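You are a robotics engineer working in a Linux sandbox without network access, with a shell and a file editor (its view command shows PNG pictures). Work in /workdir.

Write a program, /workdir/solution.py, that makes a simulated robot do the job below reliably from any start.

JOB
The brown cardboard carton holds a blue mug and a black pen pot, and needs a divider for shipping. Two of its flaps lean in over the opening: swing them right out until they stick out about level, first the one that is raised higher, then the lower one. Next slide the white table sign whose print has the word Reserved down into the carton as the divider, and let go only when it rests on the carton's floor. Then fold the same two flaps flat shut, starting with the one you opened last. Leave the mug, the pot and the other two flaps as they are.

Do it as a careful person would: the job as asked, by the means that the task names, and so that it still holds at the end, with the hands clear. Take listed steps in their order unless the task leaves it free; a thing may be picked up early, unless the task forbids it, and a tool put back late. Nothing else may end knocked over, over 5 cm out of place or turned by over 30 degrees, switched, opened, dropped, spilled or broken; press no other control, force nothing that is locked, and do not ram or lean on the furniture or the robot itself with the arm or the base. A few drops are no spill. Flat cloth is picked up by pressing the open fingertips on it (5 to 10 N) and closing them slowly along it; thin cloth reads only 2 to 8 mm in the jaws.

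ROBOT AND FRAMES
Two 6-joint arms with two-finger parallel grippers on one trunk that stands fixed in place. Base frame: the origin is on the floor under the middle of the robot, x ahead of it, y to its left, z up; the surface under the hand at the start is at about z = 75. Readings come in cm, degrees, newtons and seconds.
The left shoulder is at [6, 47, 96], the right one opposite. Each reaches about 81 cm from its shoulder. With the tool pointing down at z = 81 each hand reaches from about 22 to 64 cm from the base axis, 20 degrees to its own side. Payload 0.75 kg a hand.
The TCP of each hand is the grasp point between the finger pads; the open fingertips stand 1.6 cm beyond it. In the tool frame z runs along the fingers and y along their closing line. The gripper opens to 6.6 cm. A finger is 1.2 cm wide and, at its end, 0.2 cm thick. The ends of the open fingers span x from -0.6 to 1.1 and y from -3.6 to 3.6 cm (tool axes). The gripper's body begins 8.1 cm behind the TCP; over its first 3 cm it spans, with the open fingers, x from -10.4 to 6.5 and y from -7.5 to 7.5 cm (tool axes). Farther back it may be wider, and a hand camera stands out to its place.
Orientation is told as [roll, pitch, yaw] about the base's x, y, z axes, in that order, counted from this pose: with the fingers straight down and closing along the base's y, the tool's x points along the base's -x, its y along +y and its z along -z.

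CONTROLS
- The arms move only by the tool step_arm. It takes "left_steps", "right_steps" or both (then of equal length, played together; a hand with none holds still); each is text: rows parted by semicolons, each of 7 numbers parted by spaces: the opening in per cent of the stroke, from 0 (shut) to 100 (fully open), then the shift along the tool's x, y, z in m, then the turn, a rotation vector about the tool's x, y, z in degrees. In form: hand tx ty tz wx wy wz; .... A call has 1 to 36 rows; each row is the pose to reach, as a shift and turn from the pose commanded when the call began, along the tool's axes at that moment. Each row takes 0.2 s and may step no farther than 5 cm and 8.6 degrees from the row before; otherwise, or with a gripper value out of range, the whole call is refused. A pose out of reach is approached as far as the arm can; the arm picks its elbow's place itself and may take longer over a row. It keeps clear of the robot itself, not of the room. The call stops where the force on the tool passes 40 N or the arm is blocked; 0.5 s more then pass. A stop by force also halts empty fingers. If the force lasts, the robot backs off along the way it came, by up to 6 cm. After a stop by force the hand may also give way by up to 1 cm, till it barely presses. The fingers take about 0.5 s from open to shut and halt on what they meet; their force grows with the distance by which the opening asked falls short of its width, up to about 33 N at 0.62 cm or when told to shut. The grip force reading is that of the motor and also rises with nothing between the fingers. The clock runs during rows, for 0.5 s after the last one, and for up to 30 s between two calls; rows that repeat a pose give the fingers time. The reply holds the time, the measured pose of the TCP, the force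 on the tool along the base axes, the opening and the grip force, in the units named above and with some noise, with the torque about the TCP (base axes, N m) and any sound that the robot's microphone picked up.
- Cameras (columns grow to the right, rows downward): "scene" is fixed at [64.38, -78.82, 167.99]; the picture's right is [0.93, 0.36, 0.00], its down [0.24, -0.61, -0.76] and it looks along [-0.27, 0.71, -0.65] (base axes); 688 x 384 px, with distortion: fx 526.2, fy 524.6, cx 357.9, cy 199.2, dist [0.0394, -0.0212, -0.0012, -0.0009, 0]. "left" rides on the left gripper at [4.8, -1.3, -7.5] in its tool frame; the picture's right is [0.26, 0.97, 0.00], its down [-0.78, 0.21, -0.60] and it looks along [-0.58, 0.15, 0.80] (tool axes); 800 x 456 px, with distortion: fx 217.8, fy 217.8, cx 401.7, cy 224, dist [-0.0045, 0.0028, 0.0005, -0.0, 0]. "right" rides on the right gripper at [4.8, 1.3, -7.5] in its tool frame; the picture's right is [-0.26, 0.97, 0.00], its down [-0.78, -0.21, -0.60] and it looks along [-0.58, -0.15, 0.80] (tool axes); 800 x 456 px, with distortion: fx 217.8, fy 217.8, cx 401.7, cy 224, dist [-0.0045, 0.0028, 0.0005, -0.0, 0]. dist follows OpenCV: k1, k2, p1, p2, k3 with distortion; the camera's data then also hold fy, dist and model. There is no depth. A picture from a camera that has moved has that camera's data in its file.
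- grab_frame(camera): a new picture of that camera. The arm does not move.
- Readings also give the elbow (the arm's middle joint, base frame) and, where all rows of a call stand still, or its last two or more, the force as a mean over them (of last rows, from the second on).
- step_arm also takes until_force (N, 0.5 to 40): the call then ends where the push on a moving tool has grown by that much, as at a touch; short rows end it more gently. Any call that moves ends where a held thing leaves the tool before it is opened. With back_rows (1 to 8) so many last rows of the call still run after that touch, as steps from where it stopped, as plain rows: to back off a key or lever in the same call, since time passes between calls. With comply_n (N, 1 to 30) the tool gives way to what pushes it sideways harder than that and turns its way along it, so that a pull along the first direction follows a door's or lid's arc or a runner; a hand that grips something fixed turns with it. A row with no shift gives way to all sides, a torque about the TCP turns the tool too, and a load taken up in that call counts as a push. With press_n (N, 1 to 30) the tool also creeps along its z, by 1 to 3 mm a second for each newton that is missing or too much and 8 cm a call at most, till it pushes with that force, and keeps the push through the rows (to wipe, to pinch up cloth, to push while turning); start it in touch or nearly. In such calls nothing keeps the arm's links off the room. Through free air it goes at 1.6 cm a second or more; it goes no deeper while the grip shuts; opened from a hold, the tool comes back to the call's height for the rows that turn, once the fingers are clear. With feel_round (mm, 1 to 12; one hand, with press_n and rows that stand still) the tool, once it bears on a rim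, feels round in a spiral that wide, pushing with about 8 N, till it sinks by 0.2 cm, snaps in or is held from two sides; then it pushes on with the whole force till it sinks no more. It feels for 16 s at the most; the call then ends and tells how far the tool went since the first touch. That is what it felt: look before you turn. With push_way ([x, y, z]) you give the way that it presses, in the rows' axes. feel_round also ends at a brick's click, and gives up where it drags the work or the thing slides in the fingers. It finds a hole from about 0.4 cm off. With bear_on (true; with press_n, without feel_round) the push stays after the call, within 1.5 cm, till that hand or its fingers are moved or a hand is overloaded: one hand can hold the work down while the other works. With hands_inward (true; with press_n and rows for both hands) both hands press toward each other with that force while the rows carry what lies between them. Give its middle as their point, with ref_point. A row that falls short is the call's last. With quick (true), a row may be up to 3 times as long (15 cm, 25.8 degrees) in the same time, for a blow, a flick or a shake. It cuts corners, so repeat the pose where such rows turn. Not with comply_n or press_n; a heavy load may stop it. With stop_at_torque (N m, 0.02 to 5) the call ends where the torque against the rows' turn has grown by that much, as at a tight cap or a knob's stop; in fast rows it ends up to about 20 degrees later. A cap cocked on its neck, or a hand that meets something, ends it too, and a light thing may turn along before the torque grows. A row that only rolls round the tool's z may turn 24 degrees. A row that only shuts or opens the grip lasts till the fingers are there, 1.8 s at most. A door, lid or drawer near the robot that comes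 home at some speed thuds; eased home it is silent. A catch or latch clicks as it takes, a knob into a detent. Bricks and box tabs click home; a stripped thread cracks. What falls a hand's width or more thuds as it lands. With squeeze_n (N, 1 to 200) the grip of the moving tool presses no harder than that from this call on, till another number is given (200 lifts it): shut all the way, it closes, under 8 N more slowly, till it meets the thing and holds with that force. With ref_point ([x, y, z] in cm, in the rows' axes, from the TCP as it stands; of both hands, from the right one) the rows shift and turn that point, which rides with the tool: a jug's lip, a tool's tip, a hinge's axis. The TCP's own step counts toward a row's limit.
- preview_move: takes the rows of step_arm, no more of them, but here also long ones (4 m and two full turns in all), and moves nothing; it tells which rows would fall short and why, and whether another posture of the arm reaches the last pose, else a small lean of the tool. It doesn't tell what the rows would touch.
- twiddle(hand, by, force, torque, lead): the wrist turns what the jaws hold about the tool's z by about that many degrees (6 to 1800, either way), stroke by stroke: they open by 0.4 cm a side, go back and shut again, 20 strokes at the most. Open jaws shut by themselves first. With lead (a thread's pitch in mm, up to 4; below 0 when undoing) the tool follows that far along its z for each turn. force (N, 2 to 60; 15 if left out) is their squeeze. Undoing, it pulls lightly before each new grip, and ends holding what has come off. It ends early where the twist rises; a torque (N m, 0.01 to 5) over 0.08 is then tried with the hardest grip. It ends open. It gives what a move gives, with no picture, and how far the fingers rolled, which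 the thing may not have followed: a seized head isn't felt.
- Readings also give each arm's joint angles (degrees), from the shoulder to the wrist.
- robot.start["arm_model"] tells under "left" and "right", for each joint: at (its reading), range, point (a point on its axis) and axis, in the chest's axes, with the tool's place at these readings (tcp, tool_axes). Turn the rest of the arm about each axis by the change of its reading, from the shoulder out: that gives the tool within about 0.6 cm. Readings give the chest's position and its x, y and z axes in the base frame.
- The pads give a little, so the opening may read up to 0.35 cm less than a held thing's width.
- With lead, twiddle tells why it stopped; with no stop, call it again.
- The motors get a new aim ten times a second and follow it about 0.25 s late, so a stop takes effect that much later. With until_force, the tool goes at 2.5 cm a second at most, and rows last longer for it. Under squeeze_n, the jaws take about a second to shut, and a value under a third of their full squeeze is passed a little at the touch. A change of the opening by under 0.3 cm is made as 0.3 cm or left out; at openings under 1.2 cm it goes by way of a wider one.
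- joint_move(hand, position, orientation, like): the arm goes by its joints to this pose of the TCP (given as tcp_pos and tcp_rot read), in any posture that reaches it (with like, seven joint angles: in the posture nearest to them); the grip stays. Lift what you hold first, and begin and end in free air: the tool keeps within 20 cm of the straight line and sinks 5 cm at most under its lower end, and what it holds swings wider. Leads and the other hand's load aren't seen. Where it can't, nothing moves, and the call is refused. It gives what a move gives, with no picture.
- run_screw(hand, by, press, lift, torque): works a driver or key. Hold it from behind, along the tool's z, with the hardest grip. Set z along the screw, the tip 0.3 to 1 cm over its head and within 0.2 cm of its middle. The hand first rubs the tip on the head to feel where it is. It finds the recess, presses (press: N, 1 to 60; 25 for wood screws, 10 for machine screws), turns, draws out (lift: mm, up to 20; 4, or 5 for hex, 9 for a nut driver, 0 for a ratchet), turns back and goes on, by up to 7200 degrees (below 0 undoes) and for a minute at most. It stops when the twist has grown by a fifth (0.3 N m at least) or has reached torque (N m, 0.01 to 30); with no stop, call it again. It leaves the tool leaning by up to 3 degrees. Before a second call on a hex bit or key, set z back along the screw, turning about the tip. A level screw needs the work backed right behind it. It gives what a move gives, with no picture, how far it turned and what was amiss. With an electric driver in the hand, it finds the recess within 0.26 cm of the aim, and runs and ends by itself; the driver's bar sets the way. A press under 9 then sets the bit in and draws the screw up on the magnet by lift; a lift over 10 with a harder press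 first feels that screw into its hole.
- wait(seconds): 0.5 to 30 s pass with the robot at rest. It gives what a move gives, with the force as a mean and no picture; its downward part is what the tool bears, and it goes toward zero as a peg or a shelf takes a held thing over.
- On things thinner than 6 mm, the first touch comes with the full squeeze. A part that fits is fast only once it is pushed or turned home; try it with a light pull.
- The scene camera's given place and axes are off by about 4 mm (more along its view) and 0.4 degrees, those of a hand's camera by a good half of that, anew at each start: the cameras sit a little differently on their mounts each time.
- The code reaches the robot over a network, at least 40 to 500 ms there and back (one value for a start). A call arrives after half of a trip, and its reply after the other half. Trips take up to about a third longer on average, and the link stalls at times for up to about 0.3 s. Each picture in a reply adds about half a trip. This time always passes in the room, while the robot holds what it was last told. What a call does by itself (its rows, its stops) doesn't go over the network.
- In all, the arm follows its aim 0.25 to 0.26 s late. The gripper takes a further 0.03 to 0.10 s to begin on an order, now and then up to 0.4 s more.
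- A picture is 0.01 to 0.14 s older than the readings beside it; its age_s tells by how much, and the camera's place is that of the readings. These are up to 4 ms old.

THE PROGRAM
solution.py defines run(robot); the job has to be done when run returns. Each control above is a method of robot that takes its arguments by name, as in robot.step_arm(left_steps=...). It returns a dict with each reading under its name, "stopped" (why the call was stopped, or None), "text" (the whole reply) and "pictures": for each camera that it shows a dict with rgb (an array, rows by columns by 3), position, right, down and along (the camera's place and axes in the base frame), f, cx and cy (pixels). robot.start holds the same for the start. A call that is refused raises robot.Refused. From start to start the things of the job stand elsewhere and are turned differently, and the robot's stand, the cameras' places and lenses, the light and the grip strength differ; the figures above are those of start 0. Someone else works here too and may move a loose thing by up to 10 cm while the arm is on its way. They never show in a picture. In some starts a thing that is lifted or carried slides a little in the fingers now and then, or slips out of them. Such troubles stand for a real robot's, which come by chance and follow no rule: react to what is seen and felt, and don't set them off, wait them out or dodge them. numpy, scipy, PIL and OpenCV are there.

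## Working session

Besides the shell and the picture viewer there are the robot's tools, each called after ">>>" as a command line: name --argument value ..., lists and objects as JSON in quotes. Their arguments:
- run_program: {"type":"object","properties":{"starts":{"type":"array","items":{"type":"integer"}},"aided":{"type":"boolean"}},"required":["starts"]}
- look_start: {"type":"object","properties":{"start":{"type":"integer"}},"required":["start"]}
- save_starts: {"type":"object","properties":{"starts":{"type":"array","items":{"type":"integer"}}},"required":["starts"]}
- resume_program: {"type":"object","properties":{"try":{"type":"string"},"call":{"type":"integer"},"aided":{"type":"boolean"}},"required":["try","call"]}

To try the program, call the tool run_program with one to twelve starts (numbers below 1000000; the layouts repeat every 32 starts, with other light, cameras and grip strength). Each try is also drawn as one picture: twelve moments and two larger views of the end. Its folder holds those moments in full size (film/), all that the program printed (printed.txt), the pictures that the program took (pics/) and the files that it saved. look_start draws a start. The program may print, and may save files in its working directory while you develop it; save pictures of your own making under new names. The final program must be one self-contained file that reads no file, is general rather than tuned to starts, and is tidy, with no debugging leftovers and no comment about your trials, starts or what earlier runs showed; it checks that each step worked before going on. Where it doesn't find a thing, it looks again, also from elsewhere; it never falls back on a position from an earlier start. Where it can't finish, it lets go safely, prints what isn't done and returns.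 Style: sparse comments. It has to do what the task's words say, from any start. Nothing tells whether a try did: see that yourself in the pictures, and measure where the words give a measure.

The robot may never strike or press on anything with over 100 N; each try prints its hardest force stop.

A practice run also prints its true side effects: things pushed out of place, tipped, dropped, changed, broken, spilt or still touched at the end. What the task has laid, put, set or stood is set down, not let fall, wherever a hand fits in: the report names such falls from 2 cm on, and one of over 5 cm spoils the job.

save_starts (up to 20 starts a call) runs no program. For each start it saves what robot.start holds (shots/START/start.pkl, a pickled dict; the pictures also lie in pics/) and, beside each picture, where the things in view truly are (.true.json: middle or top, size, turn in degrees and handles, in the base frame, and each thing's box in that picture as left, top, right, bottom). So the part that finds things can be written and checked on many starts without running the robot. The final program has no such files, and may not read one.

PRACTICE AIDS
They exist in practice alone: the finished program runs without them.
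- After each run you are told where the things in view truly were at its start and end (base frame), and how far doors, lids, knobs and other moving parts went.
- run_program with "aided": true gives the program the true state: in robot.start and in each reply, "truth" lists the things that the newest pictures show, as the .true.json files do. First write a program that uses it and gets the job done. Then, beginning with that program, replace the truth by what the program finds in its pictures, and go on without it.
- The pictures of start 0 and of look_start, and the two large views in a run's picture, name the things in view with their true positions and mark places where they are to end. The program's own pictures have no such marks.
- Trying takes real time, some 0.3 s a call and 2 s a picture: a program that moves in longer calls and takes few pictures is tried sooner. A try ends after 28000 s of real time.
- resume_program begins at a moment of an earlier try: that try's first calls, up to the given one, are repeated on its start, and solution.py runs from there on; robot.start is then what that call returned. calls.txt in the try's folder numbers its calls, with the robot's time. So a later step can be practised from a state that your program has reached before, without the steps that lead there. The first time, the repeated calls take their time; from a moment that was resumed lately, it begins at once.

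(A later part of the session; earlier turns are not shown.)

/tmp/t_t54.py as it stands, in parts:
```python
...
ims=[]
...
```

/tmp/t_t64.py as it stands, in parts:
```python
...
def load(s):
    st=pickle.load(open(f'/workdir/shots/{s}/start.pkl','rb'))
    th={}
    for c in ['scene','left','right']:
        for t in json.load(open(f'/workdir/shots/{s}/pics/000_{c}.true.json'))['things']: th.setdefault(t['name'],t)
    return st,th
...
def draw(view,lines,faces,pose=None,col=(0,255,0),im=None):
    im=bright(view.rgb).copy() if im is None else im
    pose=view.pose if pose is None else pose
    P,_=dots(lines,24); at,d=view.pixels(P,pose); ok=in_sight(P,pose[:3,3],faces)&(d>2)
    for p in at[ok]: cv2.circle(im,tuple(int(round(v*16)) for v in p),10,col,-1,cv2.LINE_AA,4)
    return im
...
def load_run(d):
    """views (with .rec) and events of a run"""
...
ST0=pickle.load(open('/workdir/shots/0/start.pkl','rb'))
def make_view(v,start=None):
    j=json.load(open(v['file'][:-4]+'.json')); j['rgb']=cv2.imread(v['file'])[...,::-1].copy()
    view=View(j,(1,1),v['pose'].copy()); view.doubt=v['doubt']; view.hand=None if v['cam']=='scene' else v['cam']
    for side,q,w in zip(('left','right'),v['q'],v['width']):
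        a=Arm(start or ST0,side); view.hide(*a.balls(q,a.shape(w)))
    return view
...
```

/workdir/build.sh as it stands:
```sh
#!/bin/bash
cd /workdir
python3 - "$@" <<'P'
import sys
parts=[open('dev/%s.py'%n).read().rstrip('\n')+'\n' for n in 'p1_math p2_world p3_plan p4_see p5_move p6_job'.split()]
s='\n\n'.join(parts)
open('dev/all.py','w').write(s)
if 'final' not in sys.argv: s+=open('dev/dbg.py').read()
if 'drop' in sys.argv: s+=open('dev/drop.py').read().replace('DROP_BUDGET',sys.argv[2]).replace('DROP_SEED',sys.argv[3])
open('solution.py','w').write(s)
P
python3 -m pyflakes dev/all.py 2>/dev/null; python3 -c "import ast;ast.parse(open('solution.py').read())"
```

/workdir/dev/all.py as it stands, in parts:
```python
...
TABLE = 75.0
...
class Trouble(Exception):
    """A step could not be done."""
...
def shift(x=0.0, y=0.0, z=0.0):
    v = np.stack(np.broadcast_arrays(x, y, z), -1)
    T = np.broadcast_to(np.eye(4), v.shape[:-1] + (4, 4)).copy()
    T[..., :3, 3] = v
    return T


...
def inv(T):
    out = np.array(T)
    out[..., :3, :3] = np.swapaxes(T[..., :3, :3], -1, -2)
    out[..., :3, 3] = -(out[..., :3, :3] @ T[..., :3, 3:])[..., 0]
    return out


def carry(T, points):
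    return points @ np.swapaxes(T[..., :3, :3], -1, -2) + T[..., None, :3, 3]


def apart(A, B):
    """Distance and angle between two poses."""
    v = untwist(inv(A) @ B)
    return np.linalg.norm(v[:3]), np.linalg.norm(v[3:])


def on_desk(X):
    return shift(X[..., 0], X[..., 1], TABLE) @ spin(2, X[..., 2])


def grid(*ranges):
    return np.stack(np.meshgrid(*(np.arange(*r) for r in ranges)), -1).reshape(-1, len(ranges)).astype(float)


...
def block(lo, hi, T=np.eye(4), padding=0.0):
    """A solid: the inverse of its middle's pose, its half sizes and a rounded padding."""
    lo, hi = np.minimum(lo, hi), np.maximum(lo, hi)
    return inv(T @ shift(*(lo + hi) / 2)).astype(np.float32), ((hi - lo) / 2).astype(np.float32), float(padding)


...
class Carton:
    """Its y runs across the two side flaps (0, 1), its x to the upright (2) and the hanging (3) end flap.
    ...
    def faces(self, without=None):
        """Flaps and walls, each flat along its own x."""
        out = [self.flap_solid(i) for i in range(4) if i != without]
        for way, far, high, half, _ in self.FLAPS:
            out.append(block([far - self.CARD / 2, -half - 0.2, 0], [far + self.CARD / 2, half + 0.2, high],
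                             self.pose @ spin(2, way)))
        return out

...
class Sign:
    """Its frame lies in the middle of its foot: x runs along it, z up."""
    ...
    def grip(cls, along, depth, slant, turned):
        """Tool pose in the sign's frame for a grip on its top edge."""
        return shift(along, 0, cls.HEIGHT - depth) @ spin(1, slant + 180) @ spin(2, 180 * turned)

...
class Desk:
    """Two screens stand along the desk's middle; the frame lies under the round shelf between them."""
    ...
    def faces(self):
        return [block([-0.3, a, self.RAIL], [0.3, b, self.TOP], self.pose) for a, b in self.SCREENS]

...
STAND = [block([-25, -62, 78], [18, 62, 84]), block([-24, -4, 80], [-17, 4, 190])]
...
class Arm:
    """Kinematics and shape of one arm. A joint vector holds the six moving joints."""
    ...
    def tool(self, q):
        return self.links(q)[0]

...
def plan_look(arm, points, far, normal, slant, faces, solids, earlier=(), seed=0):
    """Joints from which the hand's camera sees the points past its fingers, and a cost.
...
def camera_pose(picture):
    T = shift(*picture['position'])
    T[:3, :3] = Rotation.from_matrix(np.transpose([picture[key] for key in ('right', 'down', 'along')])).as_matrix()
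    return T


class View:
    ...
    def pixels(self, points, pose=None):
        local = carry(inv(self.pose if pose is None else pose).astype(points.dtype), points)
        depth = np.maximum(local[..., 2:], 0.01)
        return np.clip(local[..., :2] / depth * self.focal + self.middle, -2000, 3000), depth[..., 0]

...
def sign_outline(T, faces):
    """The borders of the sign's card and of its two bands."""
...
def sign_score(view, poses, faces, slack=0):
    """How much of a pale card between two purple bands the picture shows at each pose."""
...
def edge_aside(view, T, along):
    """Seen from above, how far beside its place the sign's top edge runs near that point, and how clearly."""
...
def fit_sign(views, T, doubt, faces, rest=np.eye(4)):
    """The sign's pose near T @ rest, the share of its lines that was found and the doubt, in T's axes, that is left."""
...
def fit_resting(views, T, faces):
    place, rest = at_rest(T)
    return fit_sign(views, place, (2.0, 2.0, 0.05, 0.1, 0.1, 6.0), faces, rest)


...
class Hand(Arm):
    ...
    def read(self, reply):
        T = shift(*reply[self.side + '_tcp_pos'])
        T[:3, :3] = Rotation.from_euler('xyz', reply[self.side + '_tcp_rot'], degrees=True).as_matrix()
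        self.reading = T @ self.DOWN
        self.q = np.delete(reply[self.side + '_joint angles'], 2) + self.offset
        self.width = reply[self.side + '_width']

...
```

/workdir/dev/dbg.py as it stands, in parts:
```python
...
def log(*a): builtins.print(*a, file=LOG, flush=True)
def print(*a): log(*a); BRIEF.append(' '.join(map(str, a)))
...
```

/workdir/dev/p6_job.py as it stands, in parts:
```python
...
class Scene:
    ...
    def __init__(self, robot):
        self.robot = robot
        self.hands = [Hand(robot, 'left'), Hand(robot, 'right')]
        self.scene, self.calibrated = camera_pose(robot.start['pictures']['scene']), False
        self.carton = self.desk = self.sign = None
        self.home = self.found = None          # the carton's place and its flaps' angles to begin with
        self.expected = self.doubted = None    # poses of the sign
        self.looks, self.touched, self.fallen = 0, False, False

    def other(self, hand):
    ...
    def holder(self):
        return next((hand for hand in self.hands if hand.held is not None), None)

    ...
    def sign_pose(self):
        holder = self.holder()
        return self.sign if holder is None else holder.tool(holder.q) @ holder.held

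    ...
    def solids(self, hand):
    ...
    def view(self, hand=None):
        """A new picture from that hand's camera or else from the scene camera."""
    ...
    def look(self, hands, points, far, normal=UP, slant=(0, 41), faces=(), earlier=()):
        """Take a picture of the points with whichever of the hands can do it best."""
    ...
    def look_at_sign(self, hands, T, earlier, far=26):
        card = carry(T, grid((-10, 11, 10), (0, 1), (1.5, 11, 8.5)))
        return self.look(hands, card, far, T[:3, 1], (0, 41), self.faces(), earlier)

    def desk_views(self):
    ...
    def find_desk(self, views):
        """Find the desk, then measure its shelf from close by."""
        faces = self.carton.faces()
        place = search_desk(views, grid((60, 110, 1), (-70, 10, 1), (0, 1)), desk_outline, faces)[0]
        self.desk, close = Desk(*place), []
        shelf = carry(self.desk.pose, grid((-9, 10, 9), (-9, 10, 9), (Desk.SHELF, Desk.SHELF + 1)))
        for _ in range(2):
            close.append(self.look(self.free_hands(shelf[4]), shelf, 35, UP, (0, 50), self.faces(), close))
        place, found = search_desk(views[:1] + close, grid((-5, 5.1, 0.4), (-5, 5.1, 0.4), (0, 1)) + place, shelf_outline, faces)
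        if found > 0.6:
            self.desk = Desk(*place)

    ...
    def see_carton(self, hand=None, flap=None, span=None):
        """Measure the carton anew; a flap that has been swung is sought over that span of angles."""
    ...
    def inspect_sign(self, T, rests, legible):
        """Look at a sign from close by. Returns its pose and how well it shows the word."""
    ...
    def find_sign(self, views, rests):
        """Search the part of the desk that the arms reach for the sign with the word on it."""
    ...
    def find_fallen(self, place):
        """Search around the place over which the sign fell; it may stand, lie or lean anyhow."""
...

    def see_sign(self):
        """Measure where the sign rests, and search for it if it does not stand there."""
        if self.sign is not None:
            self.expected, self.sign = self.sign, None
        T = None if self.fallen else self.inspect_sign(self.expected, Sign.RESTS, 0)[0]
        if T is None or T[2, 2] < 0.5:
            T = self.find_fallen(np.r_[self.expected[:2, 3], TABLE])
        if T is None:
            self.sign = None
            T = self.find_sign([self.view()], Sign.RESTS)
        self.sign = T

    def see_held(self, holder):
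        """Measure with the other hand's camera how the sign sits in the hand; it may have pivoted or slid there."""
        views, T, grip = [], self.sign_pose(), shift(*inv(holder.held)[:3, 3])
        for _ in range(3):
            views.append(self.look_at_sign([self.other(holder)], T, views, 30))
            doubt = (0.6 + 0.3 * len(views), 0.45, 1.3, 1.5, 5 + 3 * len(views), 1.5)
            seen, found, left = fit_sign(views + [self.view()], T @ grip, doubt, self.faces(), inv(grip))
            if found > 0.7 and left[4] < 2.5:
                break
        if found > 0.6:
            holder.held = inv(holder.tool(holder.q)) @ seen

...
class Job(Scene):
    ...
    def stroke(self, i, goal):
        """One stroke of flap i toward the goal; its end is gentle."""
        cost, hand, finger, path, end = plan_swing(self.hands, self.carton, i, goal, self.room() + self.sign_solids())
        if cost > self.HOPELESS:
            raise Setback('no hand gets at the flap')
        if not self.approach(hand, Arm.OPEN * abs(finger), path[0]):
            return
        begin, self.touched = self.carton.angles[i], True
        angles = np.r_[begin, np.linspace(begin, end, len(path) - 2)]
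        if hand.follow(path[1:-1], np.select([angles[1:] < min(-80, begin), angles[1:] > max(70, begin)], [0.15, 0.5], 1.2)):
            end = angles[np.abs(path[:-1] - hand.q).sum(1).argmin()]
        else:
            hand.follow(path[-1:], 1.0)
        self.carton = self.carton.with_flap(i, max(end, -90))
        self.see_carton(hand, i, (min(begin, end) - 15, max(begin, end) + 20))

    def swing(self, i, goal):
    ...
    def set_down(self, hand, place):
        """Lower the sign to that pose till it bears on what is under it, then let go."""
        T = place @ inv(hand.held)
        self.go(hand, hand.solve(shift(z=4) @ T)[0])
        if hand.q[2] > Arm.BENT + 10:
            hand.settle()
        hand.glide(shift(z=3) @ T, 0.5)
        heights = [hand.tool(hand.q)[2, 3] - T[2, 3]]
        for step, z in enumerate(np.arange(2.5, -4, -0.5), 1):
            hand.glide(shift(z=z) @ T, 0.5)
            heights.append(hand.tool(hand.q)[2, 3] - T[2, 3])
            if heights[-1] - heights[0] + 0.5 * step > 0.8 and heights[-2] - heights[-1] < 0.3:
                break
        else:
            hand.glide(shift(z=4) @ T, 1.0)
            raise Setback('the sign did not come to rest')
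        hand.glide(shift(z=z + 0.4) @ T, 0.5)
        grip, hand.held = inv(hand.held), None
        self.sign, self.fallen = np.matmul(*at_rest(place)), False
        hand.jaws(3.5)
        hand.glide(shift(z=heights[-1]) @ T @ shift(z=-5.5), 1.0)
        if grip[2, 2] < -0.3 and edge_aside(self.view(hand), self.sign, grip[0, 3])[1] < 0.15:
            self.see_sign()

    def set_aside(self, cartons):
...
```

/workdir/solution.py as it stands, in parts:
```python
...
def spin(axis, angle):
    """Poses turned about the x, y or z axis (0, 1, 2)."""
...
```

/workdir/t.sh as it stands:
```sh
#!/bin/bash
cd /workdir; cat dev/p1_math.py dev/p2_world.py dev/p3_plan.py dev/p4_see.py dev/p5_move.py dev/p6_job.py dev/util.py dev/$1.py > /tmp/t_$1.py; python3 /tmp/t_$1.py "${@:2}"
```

```bash
cd /workdir; cat > dev/t65.py <<'E'
from multiprocessing import Pool
def one(run):
    V,E=load_run(run); out=[]
    for k,e in enumerate(E):
        if e['name']!='see_held': continue
        c=Carton(*e['carton']); faces=c.faces()+Desk(*e['desk'][:2,3],0).faces()
        vs=[v for v in V if E[k-1]['n']<v['n']<=e['n']]; vs=[v for v in vs if v['cam']!='scene'][:1]+vs[-1:]
        views=[make_view(v) for v in vs]; T0=vs[0]['sign']; h=[i for i,x in enumerate(e['held']) if x is not None][0]
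        g=(e['sign']@inv(e['held'][h]))[:3,3]; res=e['sign']
        for d in (0,-3,6,-9):
            T=T0@shift(d); grip=shift(*carry(inv(T),g[None])[0]); r=[]
            for dx in (0.9,5):
                seen,found,left=fit_sign(views,T@grip,(dx,0.45,1.3,1.5,8,1.5),faces,inv(grip))
                r+=[found,(inv(res@shift(z=5))@seen@shift(z=5))[0,3]]
            out.append([d,*r])
    return run,out
runs=[d[5:] for d in sorted(glob.glob('runs/02[4-8]_*')+glob.glob('runs/03[03]*'))]
with Pool(3) as p: R=p.map(one,runs,1)
pickle.dump(R,open('/tmp/held.pkl','wb'))
A=np.array([r for _,o in R for r in o]); np.set_printoptions(precision=2)
for d in (0,-3,6,-9):
    B=A[A[:,0]==d]; print('shift',d,len(B),'narrow share',np.percentile(B[:,1],[5,50,95]),'wide share',np.percentile(B[:,3],[5,50,95]),'wide err>1.2',(abs(B[:,4])>1.2).sum())
    for m in (0.03,0.06,0.1):
        w=B[:,3]>B[:,1]+m; err=np.where(w,B[:,4],B[:,2]); f=np.where(w,B[:,3],B[:,1])
        print('   margin',m,'switched',w.sum(),'accepted wrong',((abs(err)>1.5)&(f>0.7)).sum(),'unsure',(f<=0.7).sum())
E
nproc; time ./t.sh t65
```

```text
2
shift 0 71 narrow share [0.74 0.87 0.93] wide share [0.72 0.88 0.93] wide err>1.2 3
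   margin 0.03 switched 8 accepted wrong 2 unsure 1
   margin 0.06 switched 5 accepted wrong 2 unsure 1
   margin 0.1 switched 1 accepted wrong 2 unsure 2
shift -3 71 narrow share [0.56 0.74 0.86] wide share [0.7  0.87 0.93] wide err>1.2 6
   margin 0.03 switched 61 accepted wrong 4 unsure 5
   margin 0.06 switched 57 accepted wrong 6 unsure 6
   margin 0.1 switched 41 accepted wrong 16 unsure 7
shift 6 71 narrow share [0.47 0.64 0.74] wide share [0.64 0.87 0.93] wide err>1.2 8
   margin 0.03 switched 66 accepted wrong 0 unsure 8
   margin 0.06 switched 65 accepted wrong 0 unsure 8
   margin 0.1 switched 63 accepted wrong 0 unsure 10
shift -9 71 narrow share [0.33 0.57 0.67] wide share [0.6  0.86 0.92] wide err>1.2 11
   margin 0.03 switched 67 accepted wrong 4 unsure 9
   margin 0.06 switched 67 accepted wrong 4 unsure 9
   margin 0.1 switched 63 accepted wrong 4 unsure 9
real	1m31.074s
user	2m57.975s
sys	0m0.873s
```

```bash
cd /workdir; python3 - <<'E'
import pickle,numpy as np
np.set_printoptions(precision=2,suppress=True)
R=pickle.load(open('/tmp/held.pkl','rb'))
for run,o in R:
    for r in o:
        if r[0]==0 and (r[3]>r[1]+0.04 or abs(r[2])>1.2): print(run,np.array(r[1:]))
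A=np.array([r for _,o in R for r in o]); w=A[:,3]>A[:,1]+0.05; err=np.where(w,A[:,4],A[:,2]); f=np.where(w,A[:,3],A[:,1])
for th in (0.7,0.75,0.8): print(th,'wrong>2',((abs(err)>2)&(f>th)).sum(),'more views at 0',((f<=th)&(A[:,0]==0)).sum())
p='dev/p6_job.py'; s=open(p).read()
old=s[s.index("            doubt = (0.6 + 0.3 * len(views)"):s.index("        if found > 0.6:\n            holder.held")]
new="""            both, doubt = views + [self.view()], (0.45, 1.3, 1.5, 5 + 3 * len(views), 1.5)
            near, far = (fit_sign(both, T @ grip, (along, *doubt), self.faces(), inv(grip)) for along in (1.0, 5.0))
            seen, found, left = far if far[1] > near[1] + 0.05 else near
            if found > 0.78 and left[4] < 2.5:
                break
"""
s=s.replace(old,new)
old=s[s.index("    def see_sign(self):"):s.index("    def see_held(")]
new='''    def see_sign(self, glimpsed=False):
        """Measure where the sign rests. If it does not show there, search nearby and, unless it was just glimpsed, all over."""
        if self.sign is not None:
            self.expected, self.sign = self.sign, None
        T = None if self.fallen else self.inspect_sign(self.expected, Sign.RESTS, 0)[0]
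        if T is None or T[2, 2] < 0.5:
            T = self.find_fallen(np.r_[self.expected[:2, 3], TABLE])
        if T is None:
            self.sign = None
            T = self.expected if glimpsed else self.find_sign([self.view()], Sign.RESTS)
        self.sign = T

'''
s=s.replace(old,new)
old="""        if grip[2, 2] < -0.3 and edge_aside(self.view(hand), self.sign, grip[0, 3])[1] < 0.15:
            self.see_sign()
"""
new="""        self.see_sign(grip[2, 2] > -0.3 or edge_aside(self.view(hand), self.sign, grip[0, 3])[1] > 0.15)
"""
assert old in s; s=s.replace(old,new)
old="""        self.see_carton(hand, i, (min(begin, end) - 15, max(begin, end) + 20))
"""
new="""        place = self.carton.pose
        self.see_carton(hand, i, (min(begin, end) - 15, max(begin, end) + 20))
        self.shoves += goal < 0 and self.carton.angles[i] > end + 15 and apart(place, self.carton.pose)[0] > 4
        if self.shoves > 1:
            raise Trouble('something blocks a flap')
"""
assert old in s; s=s.replace(old,new)
old="""        self.looks, self.touched, self.fallen = 0, False, False
"""
new="""        self.looks = self.shoves = 0
        self.touched = self.fallen = False
"""
assert old in s; s=s.replace(old,new)
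open(p,'w').write(s)
E
grep -c "stroke(" runs/036_start99/log.txt; grep "stroke(" runs/036_start99/log.txt | cut -c1-90 | tail -7
```

```text
024_start96 [ 0.81 -0.03  0.86  0.03]
024_start99 [ 0.84 -2.6   0.73 -3.3 ]
026_start113 [ 0.85 -0.41  0.91 -0.09]
027_start115 [ 0.    0.    0.54 -7.35]
027_start119 [ 0.89 -1.92  0.89 -2.11]
028_start121 [0.65 0.35 0.72 0.37]
028_start126 [ 0.78  0.32  0.82 -0.02]
030_start125 [0.82 0.   0.9  0.26]
033_start119 [0.84 0.   0.92 0.54]
0.7 wrong>2 11 more views at 0 1
0.75 wrong>2 8 more views at 0 4
0.8 wrong>2 4 more views at 0 9
10
 140  402s stroke(1, -92)  C [ 40.2  -9.7 191.2  99.9 -89.7   3.9 127.6] dC [ 0.4 -0.2 -0.
 166  490s stroke(0, -92)  C [ 38.6 -20.  189.  -32.1 -89.6   4.3 128. ] dC [ 0.3 -0.1 -0.
 189  556s stroke(0, -92)  C [ 40.3 -30.3 189.6 -31.8 -89.7   4.3 128.4] dC [ 0.3  0.  -0.
 212  623s stroke(0, -92)  C [ 41.2 -40.3 182.9 -29.8 -89.5   4.3 128.5] dC [-0.2 -0.4 -0.
 236  692s stroke(0, -92)  C [ 42.  -50.6 176.3 -31.4 -89.6   4.2 128.3] dC [ 0.3 -0.2 -0.
 259  764s stroke(0, -92)  C [ 41.  -60.2 169.  -31.5 -90.8   3.7 128.9] dC [ 0.  -0.4 -0.
 289  858s stroke(0, -92)  C [ 39.6 -68.7 163.  -33.4 -88.    3.8 129.6] dC [0.5 0.3 0.7] 
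```

```bash
cd /workdir; sed -i 's/far if far\[1\] > near\[1\] + 0.05 else near/far if far[1] > max(near[1] + 0.05, 0.7) else near/' dev/p6_job.py; python3 - <<'E'
import pickle,glob,numpy as np
m=[]
for d in sorted(glob.glob('/workdir/runs/02[2-8]_*')+glob.glob('/workdir/runs/03[03]*')):
    try: V,E=pickle.load(open(d+'/log.pkl','rb'))
    except Exception: continue
    S=[e for e in E if e['name'] in('stroke','slide','set_down')]
    for a,b in zip(S,S[1:]):
        if b['name']=='stroke' and (b['carton']-a['carton'])[3:5].min()<-10: m.append(np.hypot(*(b['carton']-a['carton'])[:2]))
print(len(m),np.round(np.sort(m)[-5:],1))
E
./build.sh; cat > dev/stale.py <<'E'

STALE = {}
_pick, _see_held = Job.pick, Job.see_held
def pick(job, onward):
    if 's' not in STALE and np.ndim(onward):
        STALE['s'] = 1
        rng = np.random.default_rng(int(job.robot.t * 10))
        d = (rng.choice([-6, 6]), 0.8, 2)
        job.sign = job.sign @ shift(*d[:2]) @ spin(2, d[2]); print('STALE sign', d)
    return _pick(job, onward)
def see_held(job, holder):
    if job.sign_pose()[1, 3] > 32 and job.carton.state[0] < 42 and 'b' not in STALE:
        STALE['b'] = 1; print('BLIND'); return
    return _see_held(job, holder)
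Job.pick, Job.see_held = pick, see_held
E
cat dev/stale.py >> solution.py
```

```text
114 [0.5 0.5 0.6 0.6 0.9]
```

>>> run_program --starts '[99,121,125,96]' --aided true

```text
start 99: the program ran to its end; ended at 665 s after 217 calls; force stops 0; side effects: none; picture: runs/037_start99/film.png
truly, at the start (base frame, cm): carton near flap middle [37.7, 0.7, 94.0], turned to -35.1 degrees (shut -90.0, open 104.0); carton far flap middle [41.5, -17.7, 91.9], turned to -60.2 degrees (shut -90.0, open 72.0); table sign middle [46.9, 37.9, 80.4], turned -124.0 degrees; carton top [39.8, -9.5, 75.4], turned -168.0 degrees; carton wall flap middle [25.6, -12.5, 96.6], turned to 3.0 degrees (shut -90.0, open 3.0); pen pot middle [30.5, -11.4, 80.3], turned -168.0 degrees; open carton middle [39.8, -9.5, 82.0], turned -168.0 degrees; mug middle [49.5, -9.3, 80.1], turned -78.0 degrees; carton room flap middle [58.6, -5.6, 85.0], turned to 128.2 degrees (shut -90.0, open 128.0)
truly, at the end (base frame, cm): carton near flap middle [38.3, -2.2, 88.5], turned to -90.0 degrees (shut -90.0, open 104.0); carton far flap middle [41.3, -16.9, 88.5], turned to -90.0 degrees (shut -90.0, open 72.0); table sign middle [40.3, -8.9, 80.8], turned -78.0 degrees; carton wall flap middle [25.6, -12.5, 96.6], turned to 3.1 degrees (shut -90.0, open 3.0); place card middle [35.0, -47.2, 75.1], turned -85.0 degrees
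truly, parts that move: carton near flap turns from -90 (shut) to 104 (open) degrees: -35.1 at the start, -90 to 99 on the way, -90 at the end; carton far flap turns from -90 (shut) to 72 (open) degrees: -60.2 at the start, -90 to 95 on the way, -90 at the end; carton wall flap turns from -90 (shut) to 3 (open) degrees: 3 at the start, 3 to 3.1 on the way, 3.1 at the end; carton room flap turns from -90 (shut) to 128 (open) degrees: 128.2 at the start, 128.2 to 129.1 on the way, 129.1 at the end; right cable flap turns from 0 (shut) to 100 (open) degrees: -0 at the start, -0 to -0 on the way, -0 at the end
f0>97 | f1>96 | STALE sign (np.int64(6), 0.8, 2) | pick | BLIND | set_down | Setback: the sign does not stand in the carton. | pick | set_down | f1>-90 | f0>-90 | 217 calls 665 s, 334 MB, cpu 234 s

start 121: the program ran to its end; ended at 506 s after 170 calls; force stops 0; side effects: none; picture: runs/037_start121/film.png
truly, at the start (base frame, cm): carton near flap middle [34.3, -1.7, 94.0], turned to -35.1 degrees (shut -90.0, open 104.0); carton far flap middle [52.9, 0.6, 91.9], turned to -60.2 degrees (shut -90.0, open 72.0); table sign middle [43.2, 38.0, 80.4], turned 79.0 degrees; carton wall flap middle [46.4, -14.8, 96.6], turned to 3.0 degrees (shut -90.0, open 3.0); carton room flap middle [42.3, 18.6, 85.0], turned to 128.2 degrees (shut -90.0, open 128.0); pen pot middle [45.8, -9.8, 80.3], turned -83.0 degrees; open carton middle [44.6, -0.4, 82.0], turned -83.0 degrees; mug middle [45.2, 9.2, 80.1], turned 7.0 degrees
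truly, at the end (base frame, cm): carton near flap middle [37.1, -1.3, 88.5], turned to -90.0 degrees (shut -90.0, open 104.0); carton far flap middle [52.0, 0.5, 88.5], turned to -90.0 degrees (shut -90.0, open 72.0); table sign middle [44.6, -0.5, 80.8], turned -173.0 degrees; place card middle [35.0, -58.4, 75.1], turned -92.0 degrees; place card middle [35.0, -41.4, 75.1], turned -85.0 degrees; rubber stamp middle [43.0, -57.0, 78.9], turned -90.0 degrees
truly, parts that move: carton near flap turns from -90 (shut) to 104 (open) degrees: -35.1 at the start, -90 to 96.9 on the way, -90 at the end; carton far flap turns from -90 (shut) to 72 (open) degrees: -60.2 at the start, -90 to 96 on the way, -90 at the end; carton wall flap turns from -90 (shut) to 3 (open) degrees: 3 at the start, 3 to 3.1 on the way, 3.1 at the end; carton room flap turns from -90 (shut) to 128 (open) degrees: 128.2 at the start, 128.2 to 128.9 on the way, 128.9 at the end
f0>97 | f1>97 | STALE sign (np.int64(-6), 0.8, 2) | pick | hand_over | set_down | f1>-90 | f0>-90 | 170 calls 506 s, 334 MB, cpu 164 s

start 125: the program ran to its end; ended at 605 s after 192 calls; force stops 0; side effects: none; picture: runs/037_start125/film.png
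truly, at the start (base frame, cm): carton near flap middle [45.1, 0.1, 94.0], turned to -35.1 degrees (shut -90.0, open 104.0); carton far flap middle [48.9, -18.3, 91.9], turned to -60.2 degrees (shut -90.0, open 72.0); table sign middle [55.6, 29.0, 80.4], turned -96.0 degrees; carton wall flap middle [33.0, -13.1, 96.6], turned to 3.0 degrees (shut -90.0, open 3.0); pen pot middle [37.9, -12.1, 80.3], turned -168.0 degrees; open carton middle [47.2, -10.1, 82.0], turned -168.0 degrees; mug middle [56.9, -9.9, 80.1], turned -78.0 degrees; carton room flap middle [66.0, -6.1, 85.0], turned to 128.2 degrees (shut -90.0, open 128.0); place card middle [30.0, -43.6, 75.1], turned -85.0 degrees; back leaf of the table 9 card middle [30.0, -43.6, 75.0], turned to -0.0 degrees (shut 0.0, open 180.0)
truly, at the end (base frame, cm): carton near flap middle [45.7, -2.8, 88.5], turned to -90.0 degrees (shut -90.0, open 104.0); carton far flap middle [48.8, -17.4, 88.5], turned to -90.0 degrees (shut -90.0, open 72.0); table sign middle [46.8, -9.5, 80.8], turned -78.0 degrees; place card middle [30.0, -43.6, 75.1], turned -85.0 degrees; carton wall flap middle [33.0, -13.1, 96.6], turned to 3.1 degrees (shut -90.0, open 3.0); place card middle [30.0, -60.6, 75.1], turned -92.0 degrees
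truly, parts that move: carton near flap turns from -90 (shut) to 104 (open) degrees: -35.1 at the start, -90 to 100.8 on the way, -90 at the end; carton far flap turns from -90 (shut) to 72 (open) degrees: -60.2 at the start, -90 to 98.9 on the way, -90 at the end; carton wall flap turns from -90 (shut) to 3 (open) degrees: 3 at the start, 3 to 3.1 on the way, 3.1 at the end; carton room flap turns from -90 (shut) to 128 (open) degrees: 128.2 at the start, 128.2 to 128.9 on the way, 128.9 at the end; back leaf of the table 9 card turns from 0 (shut) to 180 (open) degrees: -0 at the start, -0 to -0 on the way, -0 at the end; right cable flap turns from 0 (shut) to 100 (open) degrees: -0 at the start, -0 to -0 on the way, -0 at the end
f0>101 | f1>98 | STALE sign (np.int64(6), 0.8, 2) | pick | Setback: the sign does not show under the hand. | pick | hand_over | set_down | f1>-89 | f0>-89 | 192 calls 604 s, 356 MB, cpu 193 s

start 96: the program ran to its end; ended at 612 s after 195 calls; force stops 0; side effects: none; picture: runs/037_start96/film.png
truly, at the start (base frame, cm): carton near flap middle [40.8, 15.9, 94.0], turned to -35.1 degrees (shut -90.0, open 104.0); carton far flap middle [43.4, -2.7, 91.9], turned to -60.2 degrees (shut -90.0, open 72.0); table sign middle [38.5, 36.3, 80.4], turned -94.0 degrees; carton wall flap middle [27.8, 3.6, 96.6], turned to 3.0 degrees (shut -90.0, open 3.0); pen pot middle [32.8, 4.3, 80.3], turned -172.0 degrees; open carton middle [42.2, 5.6, 82.0], turned -172.0 degrees; mug middle [51.9, 5.1, 80.1], turned -82.0 degrees; carton room flap middle [61.2, 8.3, 85.0], turned to 128.2 degrees (shut -90.0, open 128.0)
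truly, at the end (base frame, cm): carton near flap middle [41.2, 13.0, 88.5], turned to -90.0 degrees (shut -90.0, open 104.0); carton far flap middle [43.3, -1.8, 88.5], turned to -90.0 degrees (shut -90.0, open 72.0); table sign middle [41.9, 3.7, 80.8], turned -85.0 degrees; place card middle [20.0, -48.8, 75.1], turned -85.0 degrees; place card middle [20.0, -65.8, 75.1], turned -92.0 degrees
truly, parts that move: carton near flap turns from -90 (shut) to 104 (open) degrees: -35.1 at the start, -90 to 97.9 on the way, -90 at the end; carton far flap turns from -90 (shut) to 72 (open) degrees: -60.2 at the start, -90 to 99.6 on the way, -90 at the end; carton wall flap turns from -90 (shut) to 3 (open) degrees: 3 at the start, 3 to 3.1 on the way, 3.1 at the end; carton room flap turns from -90 (shut) to 128 (open) degrees: 128.2 at the start, 128.2 to 128.9 on the way, 128.9 at the end; right cable flap turns from 0 (shut) to 100 (open) degrees: -0 at the start, -0 to -0 on the way, -0 at the end; back leaf of the table 9 card turns from 0 (shut) to 180 (open) degrees: -0 at the start, -0 to -0 on the way, -0 at the end; back leaf of the table 8 card turns from 0 (shut) to 180 (open) degrees: -0 at the start, -0 to -0 on the way, -0 at the end
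f0>97 | f1>51 | f1>100 | STALE sign (np.int64(6), 0.8, 2) | pick | set_down | f1>-89 | f0>-90 | 195 calls 612 s, 324 MB, cpu 240 s
```

```bash
cd /workdir; cat > dev/after.sh <<'E'
#!/bin/bash
# what the check after each release saw
for d in "$@"; do echo "== $d"; awk '/place_costs/{buf=""} {buf=buf "\n" $0} /set_down\(/{print buf; buf=""}' $d/log.txt | grep "fit_sign\|word_match\|edge_aside\|inspect_sign\|find_fallen\|set_down" | sed -e 's/ C \[[^]]*\]//' -e 's/ \[[0-9]*s [0-9]*MB\]//' -e 's/dC.*true \[[^]]*\]//' -e 's/fit_sign \[[^]]*\]/fit/' -e 's/left \[\([^ ]*\) *\([^ ]*\)[^]]*\]/l \1 \2/' | tr -s ' ' | tr '\n' ';' | cut -c1-900; echo; done
E
chmod +x dev/after.sh; dev/after.sh runs/037_*; cp -r dev dev_bak_037
```

```text
== runs/037_start121
 edge_aside 0.00 0.43; fit share 0.58 l 0.5 0.6; fit share 0.34 l 0.6 0.6; fit share 0.80 l 0.5 0.5; fit share 0.84 l 0.3 0.2; word_match 0.60; 136 392s inspect_sign(0,) ; 136 392s set_down() dS [-0.3 0. -0.4] yaw 1 tilt 0/0;

== runs/037_start125
 edge_aside -0.40 0.48; fit share 0.48 l 0.8 0.8; fit share 0.37 l 0.8 0.7; fit share 0.27 l 0.9 0.7; fit share 0.33 l 1. 0.7; fit share 0.33 l 0.9 0.9; fit share 0.32 l 0.9 0.8; 146 448s inspect_sign(0,) ; fit share 0.87 l 0.7 0.6; fit share 0.33 l 0.7 0.8; fit share 0.33 l 0.3 0.3; fit share 0.37 l 0.7 0.7; fit share 0.31 l 0.9 0.7; fit share 0.68 l 0.5 0.4; fit share 0.34 l 0.5 0.5; fit share 0.28 l 0.7 0.7; fit share 0.30 l 0.7 0.3; fit share 0.28 l 0.7 0.2; word_match 0.47; word_match 0.56; 156 479s find_fallen() dS [-0.3 1. -0.4] yaw -0 tilt 0/0; 156 479s set_down() dS [-0.3 0.6 -0.4] yaw -0 tilt 0/0;

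== runs/037_start96
 edge_aside 0.30 0.43; fit share 0.41 l 0.7 0.8; fit share 0.33 l 0.8 0.7; fit share 0.24 l 1.2 0.6; fit share 0.30 l 0.9 0.9; fit share 0.30 l 0.8 0.7; fit share 0.33 l 0.8 0.8; 135 390s inspect_sign(0,) ; fit share 0.00 l 2. 2.; fit share 0.29 l 0.8 0.6; fit share 0.25 l 0.8 0.6; fit share 0.32 l 1.5 0.5; fit share 0.33 l 1.5 0.5; fit share 0.28 l 1.1 0.7; fit share 0.25 l 1. 0.8; fit share 0.36 l 0.5 0.7; fit share 0.33 l 1.3 0.5; fit share 0.37 l 1.3 0.5; fit share 0.33 l 0.8 0.9; fit share 0.27 l 1. 0.8; fit share 0.33 l 0.7 0.6; fit share 0.44 l 1.4 0.6; fit share 0.46 l 1.4 0.6; fit share 0.88 l 0.6 0.3; fit share 0.33 l 0.7 0.6; fit share 0.29 l 0.7 0.6; fit share 0.36 l 0.7 0.3; fit share 0.40 l 1. 0.3; word_match 0.48; word_match 0.49; word_match 0.24; word_match 0.42; fit share 0.68 l 0.5 0.5; fit share 0.33 l 0.6 0.6; fit share 0.30 l 0.8 0.8; fit share 0.38 l 1.3 0.3; fit sh

== runs/037_start99
 edge_aside -0.20 0.31; fit share 0.38 l 0.7 0.7; fit share 0.45 l 0.7 0.7; fit share 0.31 l 0.7 0.9; fit share 0.30 l 0.7 0.7; fit share 0.29 l 1. 0.9; fit share 0.27 l 0.8 0.7; 111 332s inspect_sign(0,) ; fit share 0.34 l 0.7 0.7; fit share 0.48 l 0.5 0.4; fit share 0.37 l 0.5 0.4; fit share 0.74 l 0.7 0.3; fit share 0.66 l 0.7 0.3; fit share 0.41 l 0.4 0.4; fit share 0.46 l 0.5 0.4; fit share 0.38 l 0.4 0.4; fit share 0.87 l 0.4 0.3; fit share 0.68 l 0.4 0.3; word_match 0.38; word_match 0.47; fit share 0.41 l 0.4 0.4; fit share 0.48 l 0.5 0.5; fit share 0.40 l 0.4 0.4; fit share 0.84 l 0.3 0.2; fit share 0.62 l 0.3 0.3; word_match 0.38; word_match 0.47; word_match 0.53; 126 384s find_fallen() dS [ 0.2 0. -0.9] yaw 0 tilt 50/50; 126 384s set_down() dS [ 0.6 0. -1.2] yaw -0 tilt 50/50; edge_aside -0.40 0.46; fit share 0.86 l 0.5 0.6; fit share 0.87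 l 0.5 0.6; word_match 0.55; 181 543s i
```

```bash
cd /workdir; cat > dev/t66.py <<'E'
run=sys.argv[1]; V,E=load_run(run); k=[i for i,e in enumerate(E) if e['name']=='set_down'][-1]; e=E[k]
n0=[x['n'] for x in E[:k] if x['name'] in('see_held','pick','hand_over')][-1]
c=Carton(*e['carton']); faces=c.faces()+Desk(*e['desk'][:2,3],0).faces()
g=e['truth']['table sign']; T=on_desk(np.array([*g['centre'][:2],g['yaw']]))@shift(z=0.4); ims=[]
for v in [v for v in V if n0<v['n']<=e['n'] and v['cam']!='scene'][1:7]:
    w=make_view(v); r=fit_resting([w],T,faces); print(v['n'],v['cam'],(inv(c.pose)@w.pose)[:3,3],'share %.2f'%r[1],'score',sign_score(w,T[None],faces,3))
    im=draw(w,sign_outline(T,faces)[0],faces); im[w.free==0]//=2
    at=w.pixels(carry(T,np.array([[0,0,5.]])))[0][0].astype(int); x=np.clip(at[0]-140,0,w.size[0]-280); y=np.clip(at[1]-90,0,w.size[1]-180)
    ims.append(cv2.resize(im[y:y+180,x:x+280],(504,324),interpolation=cv2.INTER_CUBIC))
while len(ims)<6: ims.append(0*ims[0])
cv2.imwrite('/tmp/m.png',np.vstack([np.hstack(ims[:3]),np.hstack(ims[3:])]))
E
./t.sh t66 037_start96
```

```text
132 left [20.5  1.4 39.1] share 0.58 score [-1.3]
135 left [ 20.9 -14.1  39.9] share 0.51 score [-1.2]
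138 left [ 24.7 -18.6  45.9] share 0.00 score [-1.]
143 left [  1.4 -10.8  24.7] share 0.00 score [-0.4]
148 right [ 9.9 33.6 34.5] share 0.00 score [0.5]
153 right [19.5 12.6 48.2] share 0.86 score [1.5]
```

View /tmp/m.png

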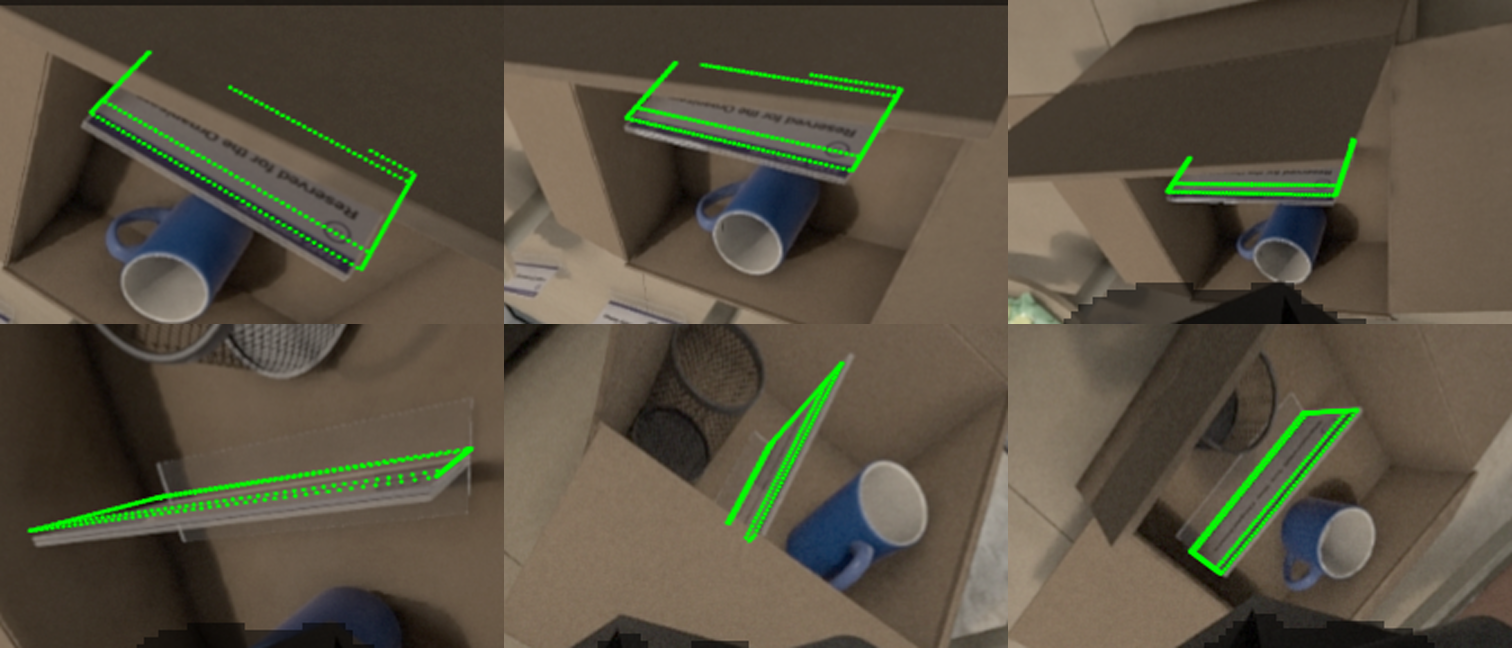

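```bash
cd /workdir; python3 - <<'E'
p='dev/p6_job.py'; s=open(p).read()
old="""        return self.look(hands, card, far, T[:3, 1], (0, 41), self.faces(), earlier)
"""
new="""        widened = [(pose, half + 2, padding) for pose, half, padding in self.faces()]
        return self.look(hands, card, far, T[:3, 1], (0, 41), widened, earlier)
"""
assert old in s; open(p,'w').write(s.replace(old,new))
E
cat > dev/t67.py <<'E'
for d in sorted(glob.glob('runs/02[4-8]_*')+glob.glob('runs/030*'))[::2]:
    V,E=pickle.load(open(d+'/log.pkl','rb')); e=[e for e in E if e['name']=='set_down'][-1]
    c=Carton(*e['carton']); D=Desk(*e['desk'][:2,3],0); T=e['sign']; out=[]
    for side in ('left','right'):
        a=Arm(ST0,side); a.goal=e['q'][side=='right']; q0=np.delete(ST0[side+'_joint angles'],2); a.mount=inv(a.tool(q0))@camera_pose(ST0['pictures'][side])
        card=carry(T,grid((-10,11,10),(0,1),(1.5,11,8.5))); faces=c.faces()+D.faces()
        q,cost=plan_look(a,card,26,T[:3,1],(0,41),[(p,h+2,r) for p,h,r in faces],STAND+D.solids()+c.solids()+[block([0,-200,0],[200,200,85.8])])
        out.append((cost,side,(inv(c.pose)@a.tool(q)@a.mount)[:3,3]))
    b=min(out,key=lambda o:o[0]); print(d[5:],'%.1f'%b[0],b[1][0],b[2].round(),end=' | ')
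E
./t.sh t67; ./build.sh
```

```text
024_start100 0.5 l [-18.  -6.  25.] | 024_start96 1.6 l [20. -2. 41.] | 024_start98 0.3 r [-20.  -7.  24.] | 025_start102 0.2 r [-20.   3.  24.] | 025_start104 0.9 l [-21. -13.  28.] | 025_start106 1.7 r [19.  2. 40.] | 026_start108 0.3 r [-19.  -4.  24.] | 026_start111 0.3 r [-18.   7.  24.] | 026_start113 0.6 r [-22.  -4.  29.] | 027_start109 0.2 r [-19.  -1.  25.] | 027_start116 0.4 r [-21.  -7.  29.] | 027_start118 0.5 l [-20.  -6.  25.] | 028_start121 0.5 l [-19.  -4.  25.] | 028_start123 0.3 r [-19.  -5.  25.] | 028_start126 0.6 l [-21. -11.  25.] | 030_start109 0.5 r [-23.  -4.  29.] | 030_start120 0.4 r [-23.  -1.  29.] | 030_start136 0.7 l [-20. -13.  24.] | 
```

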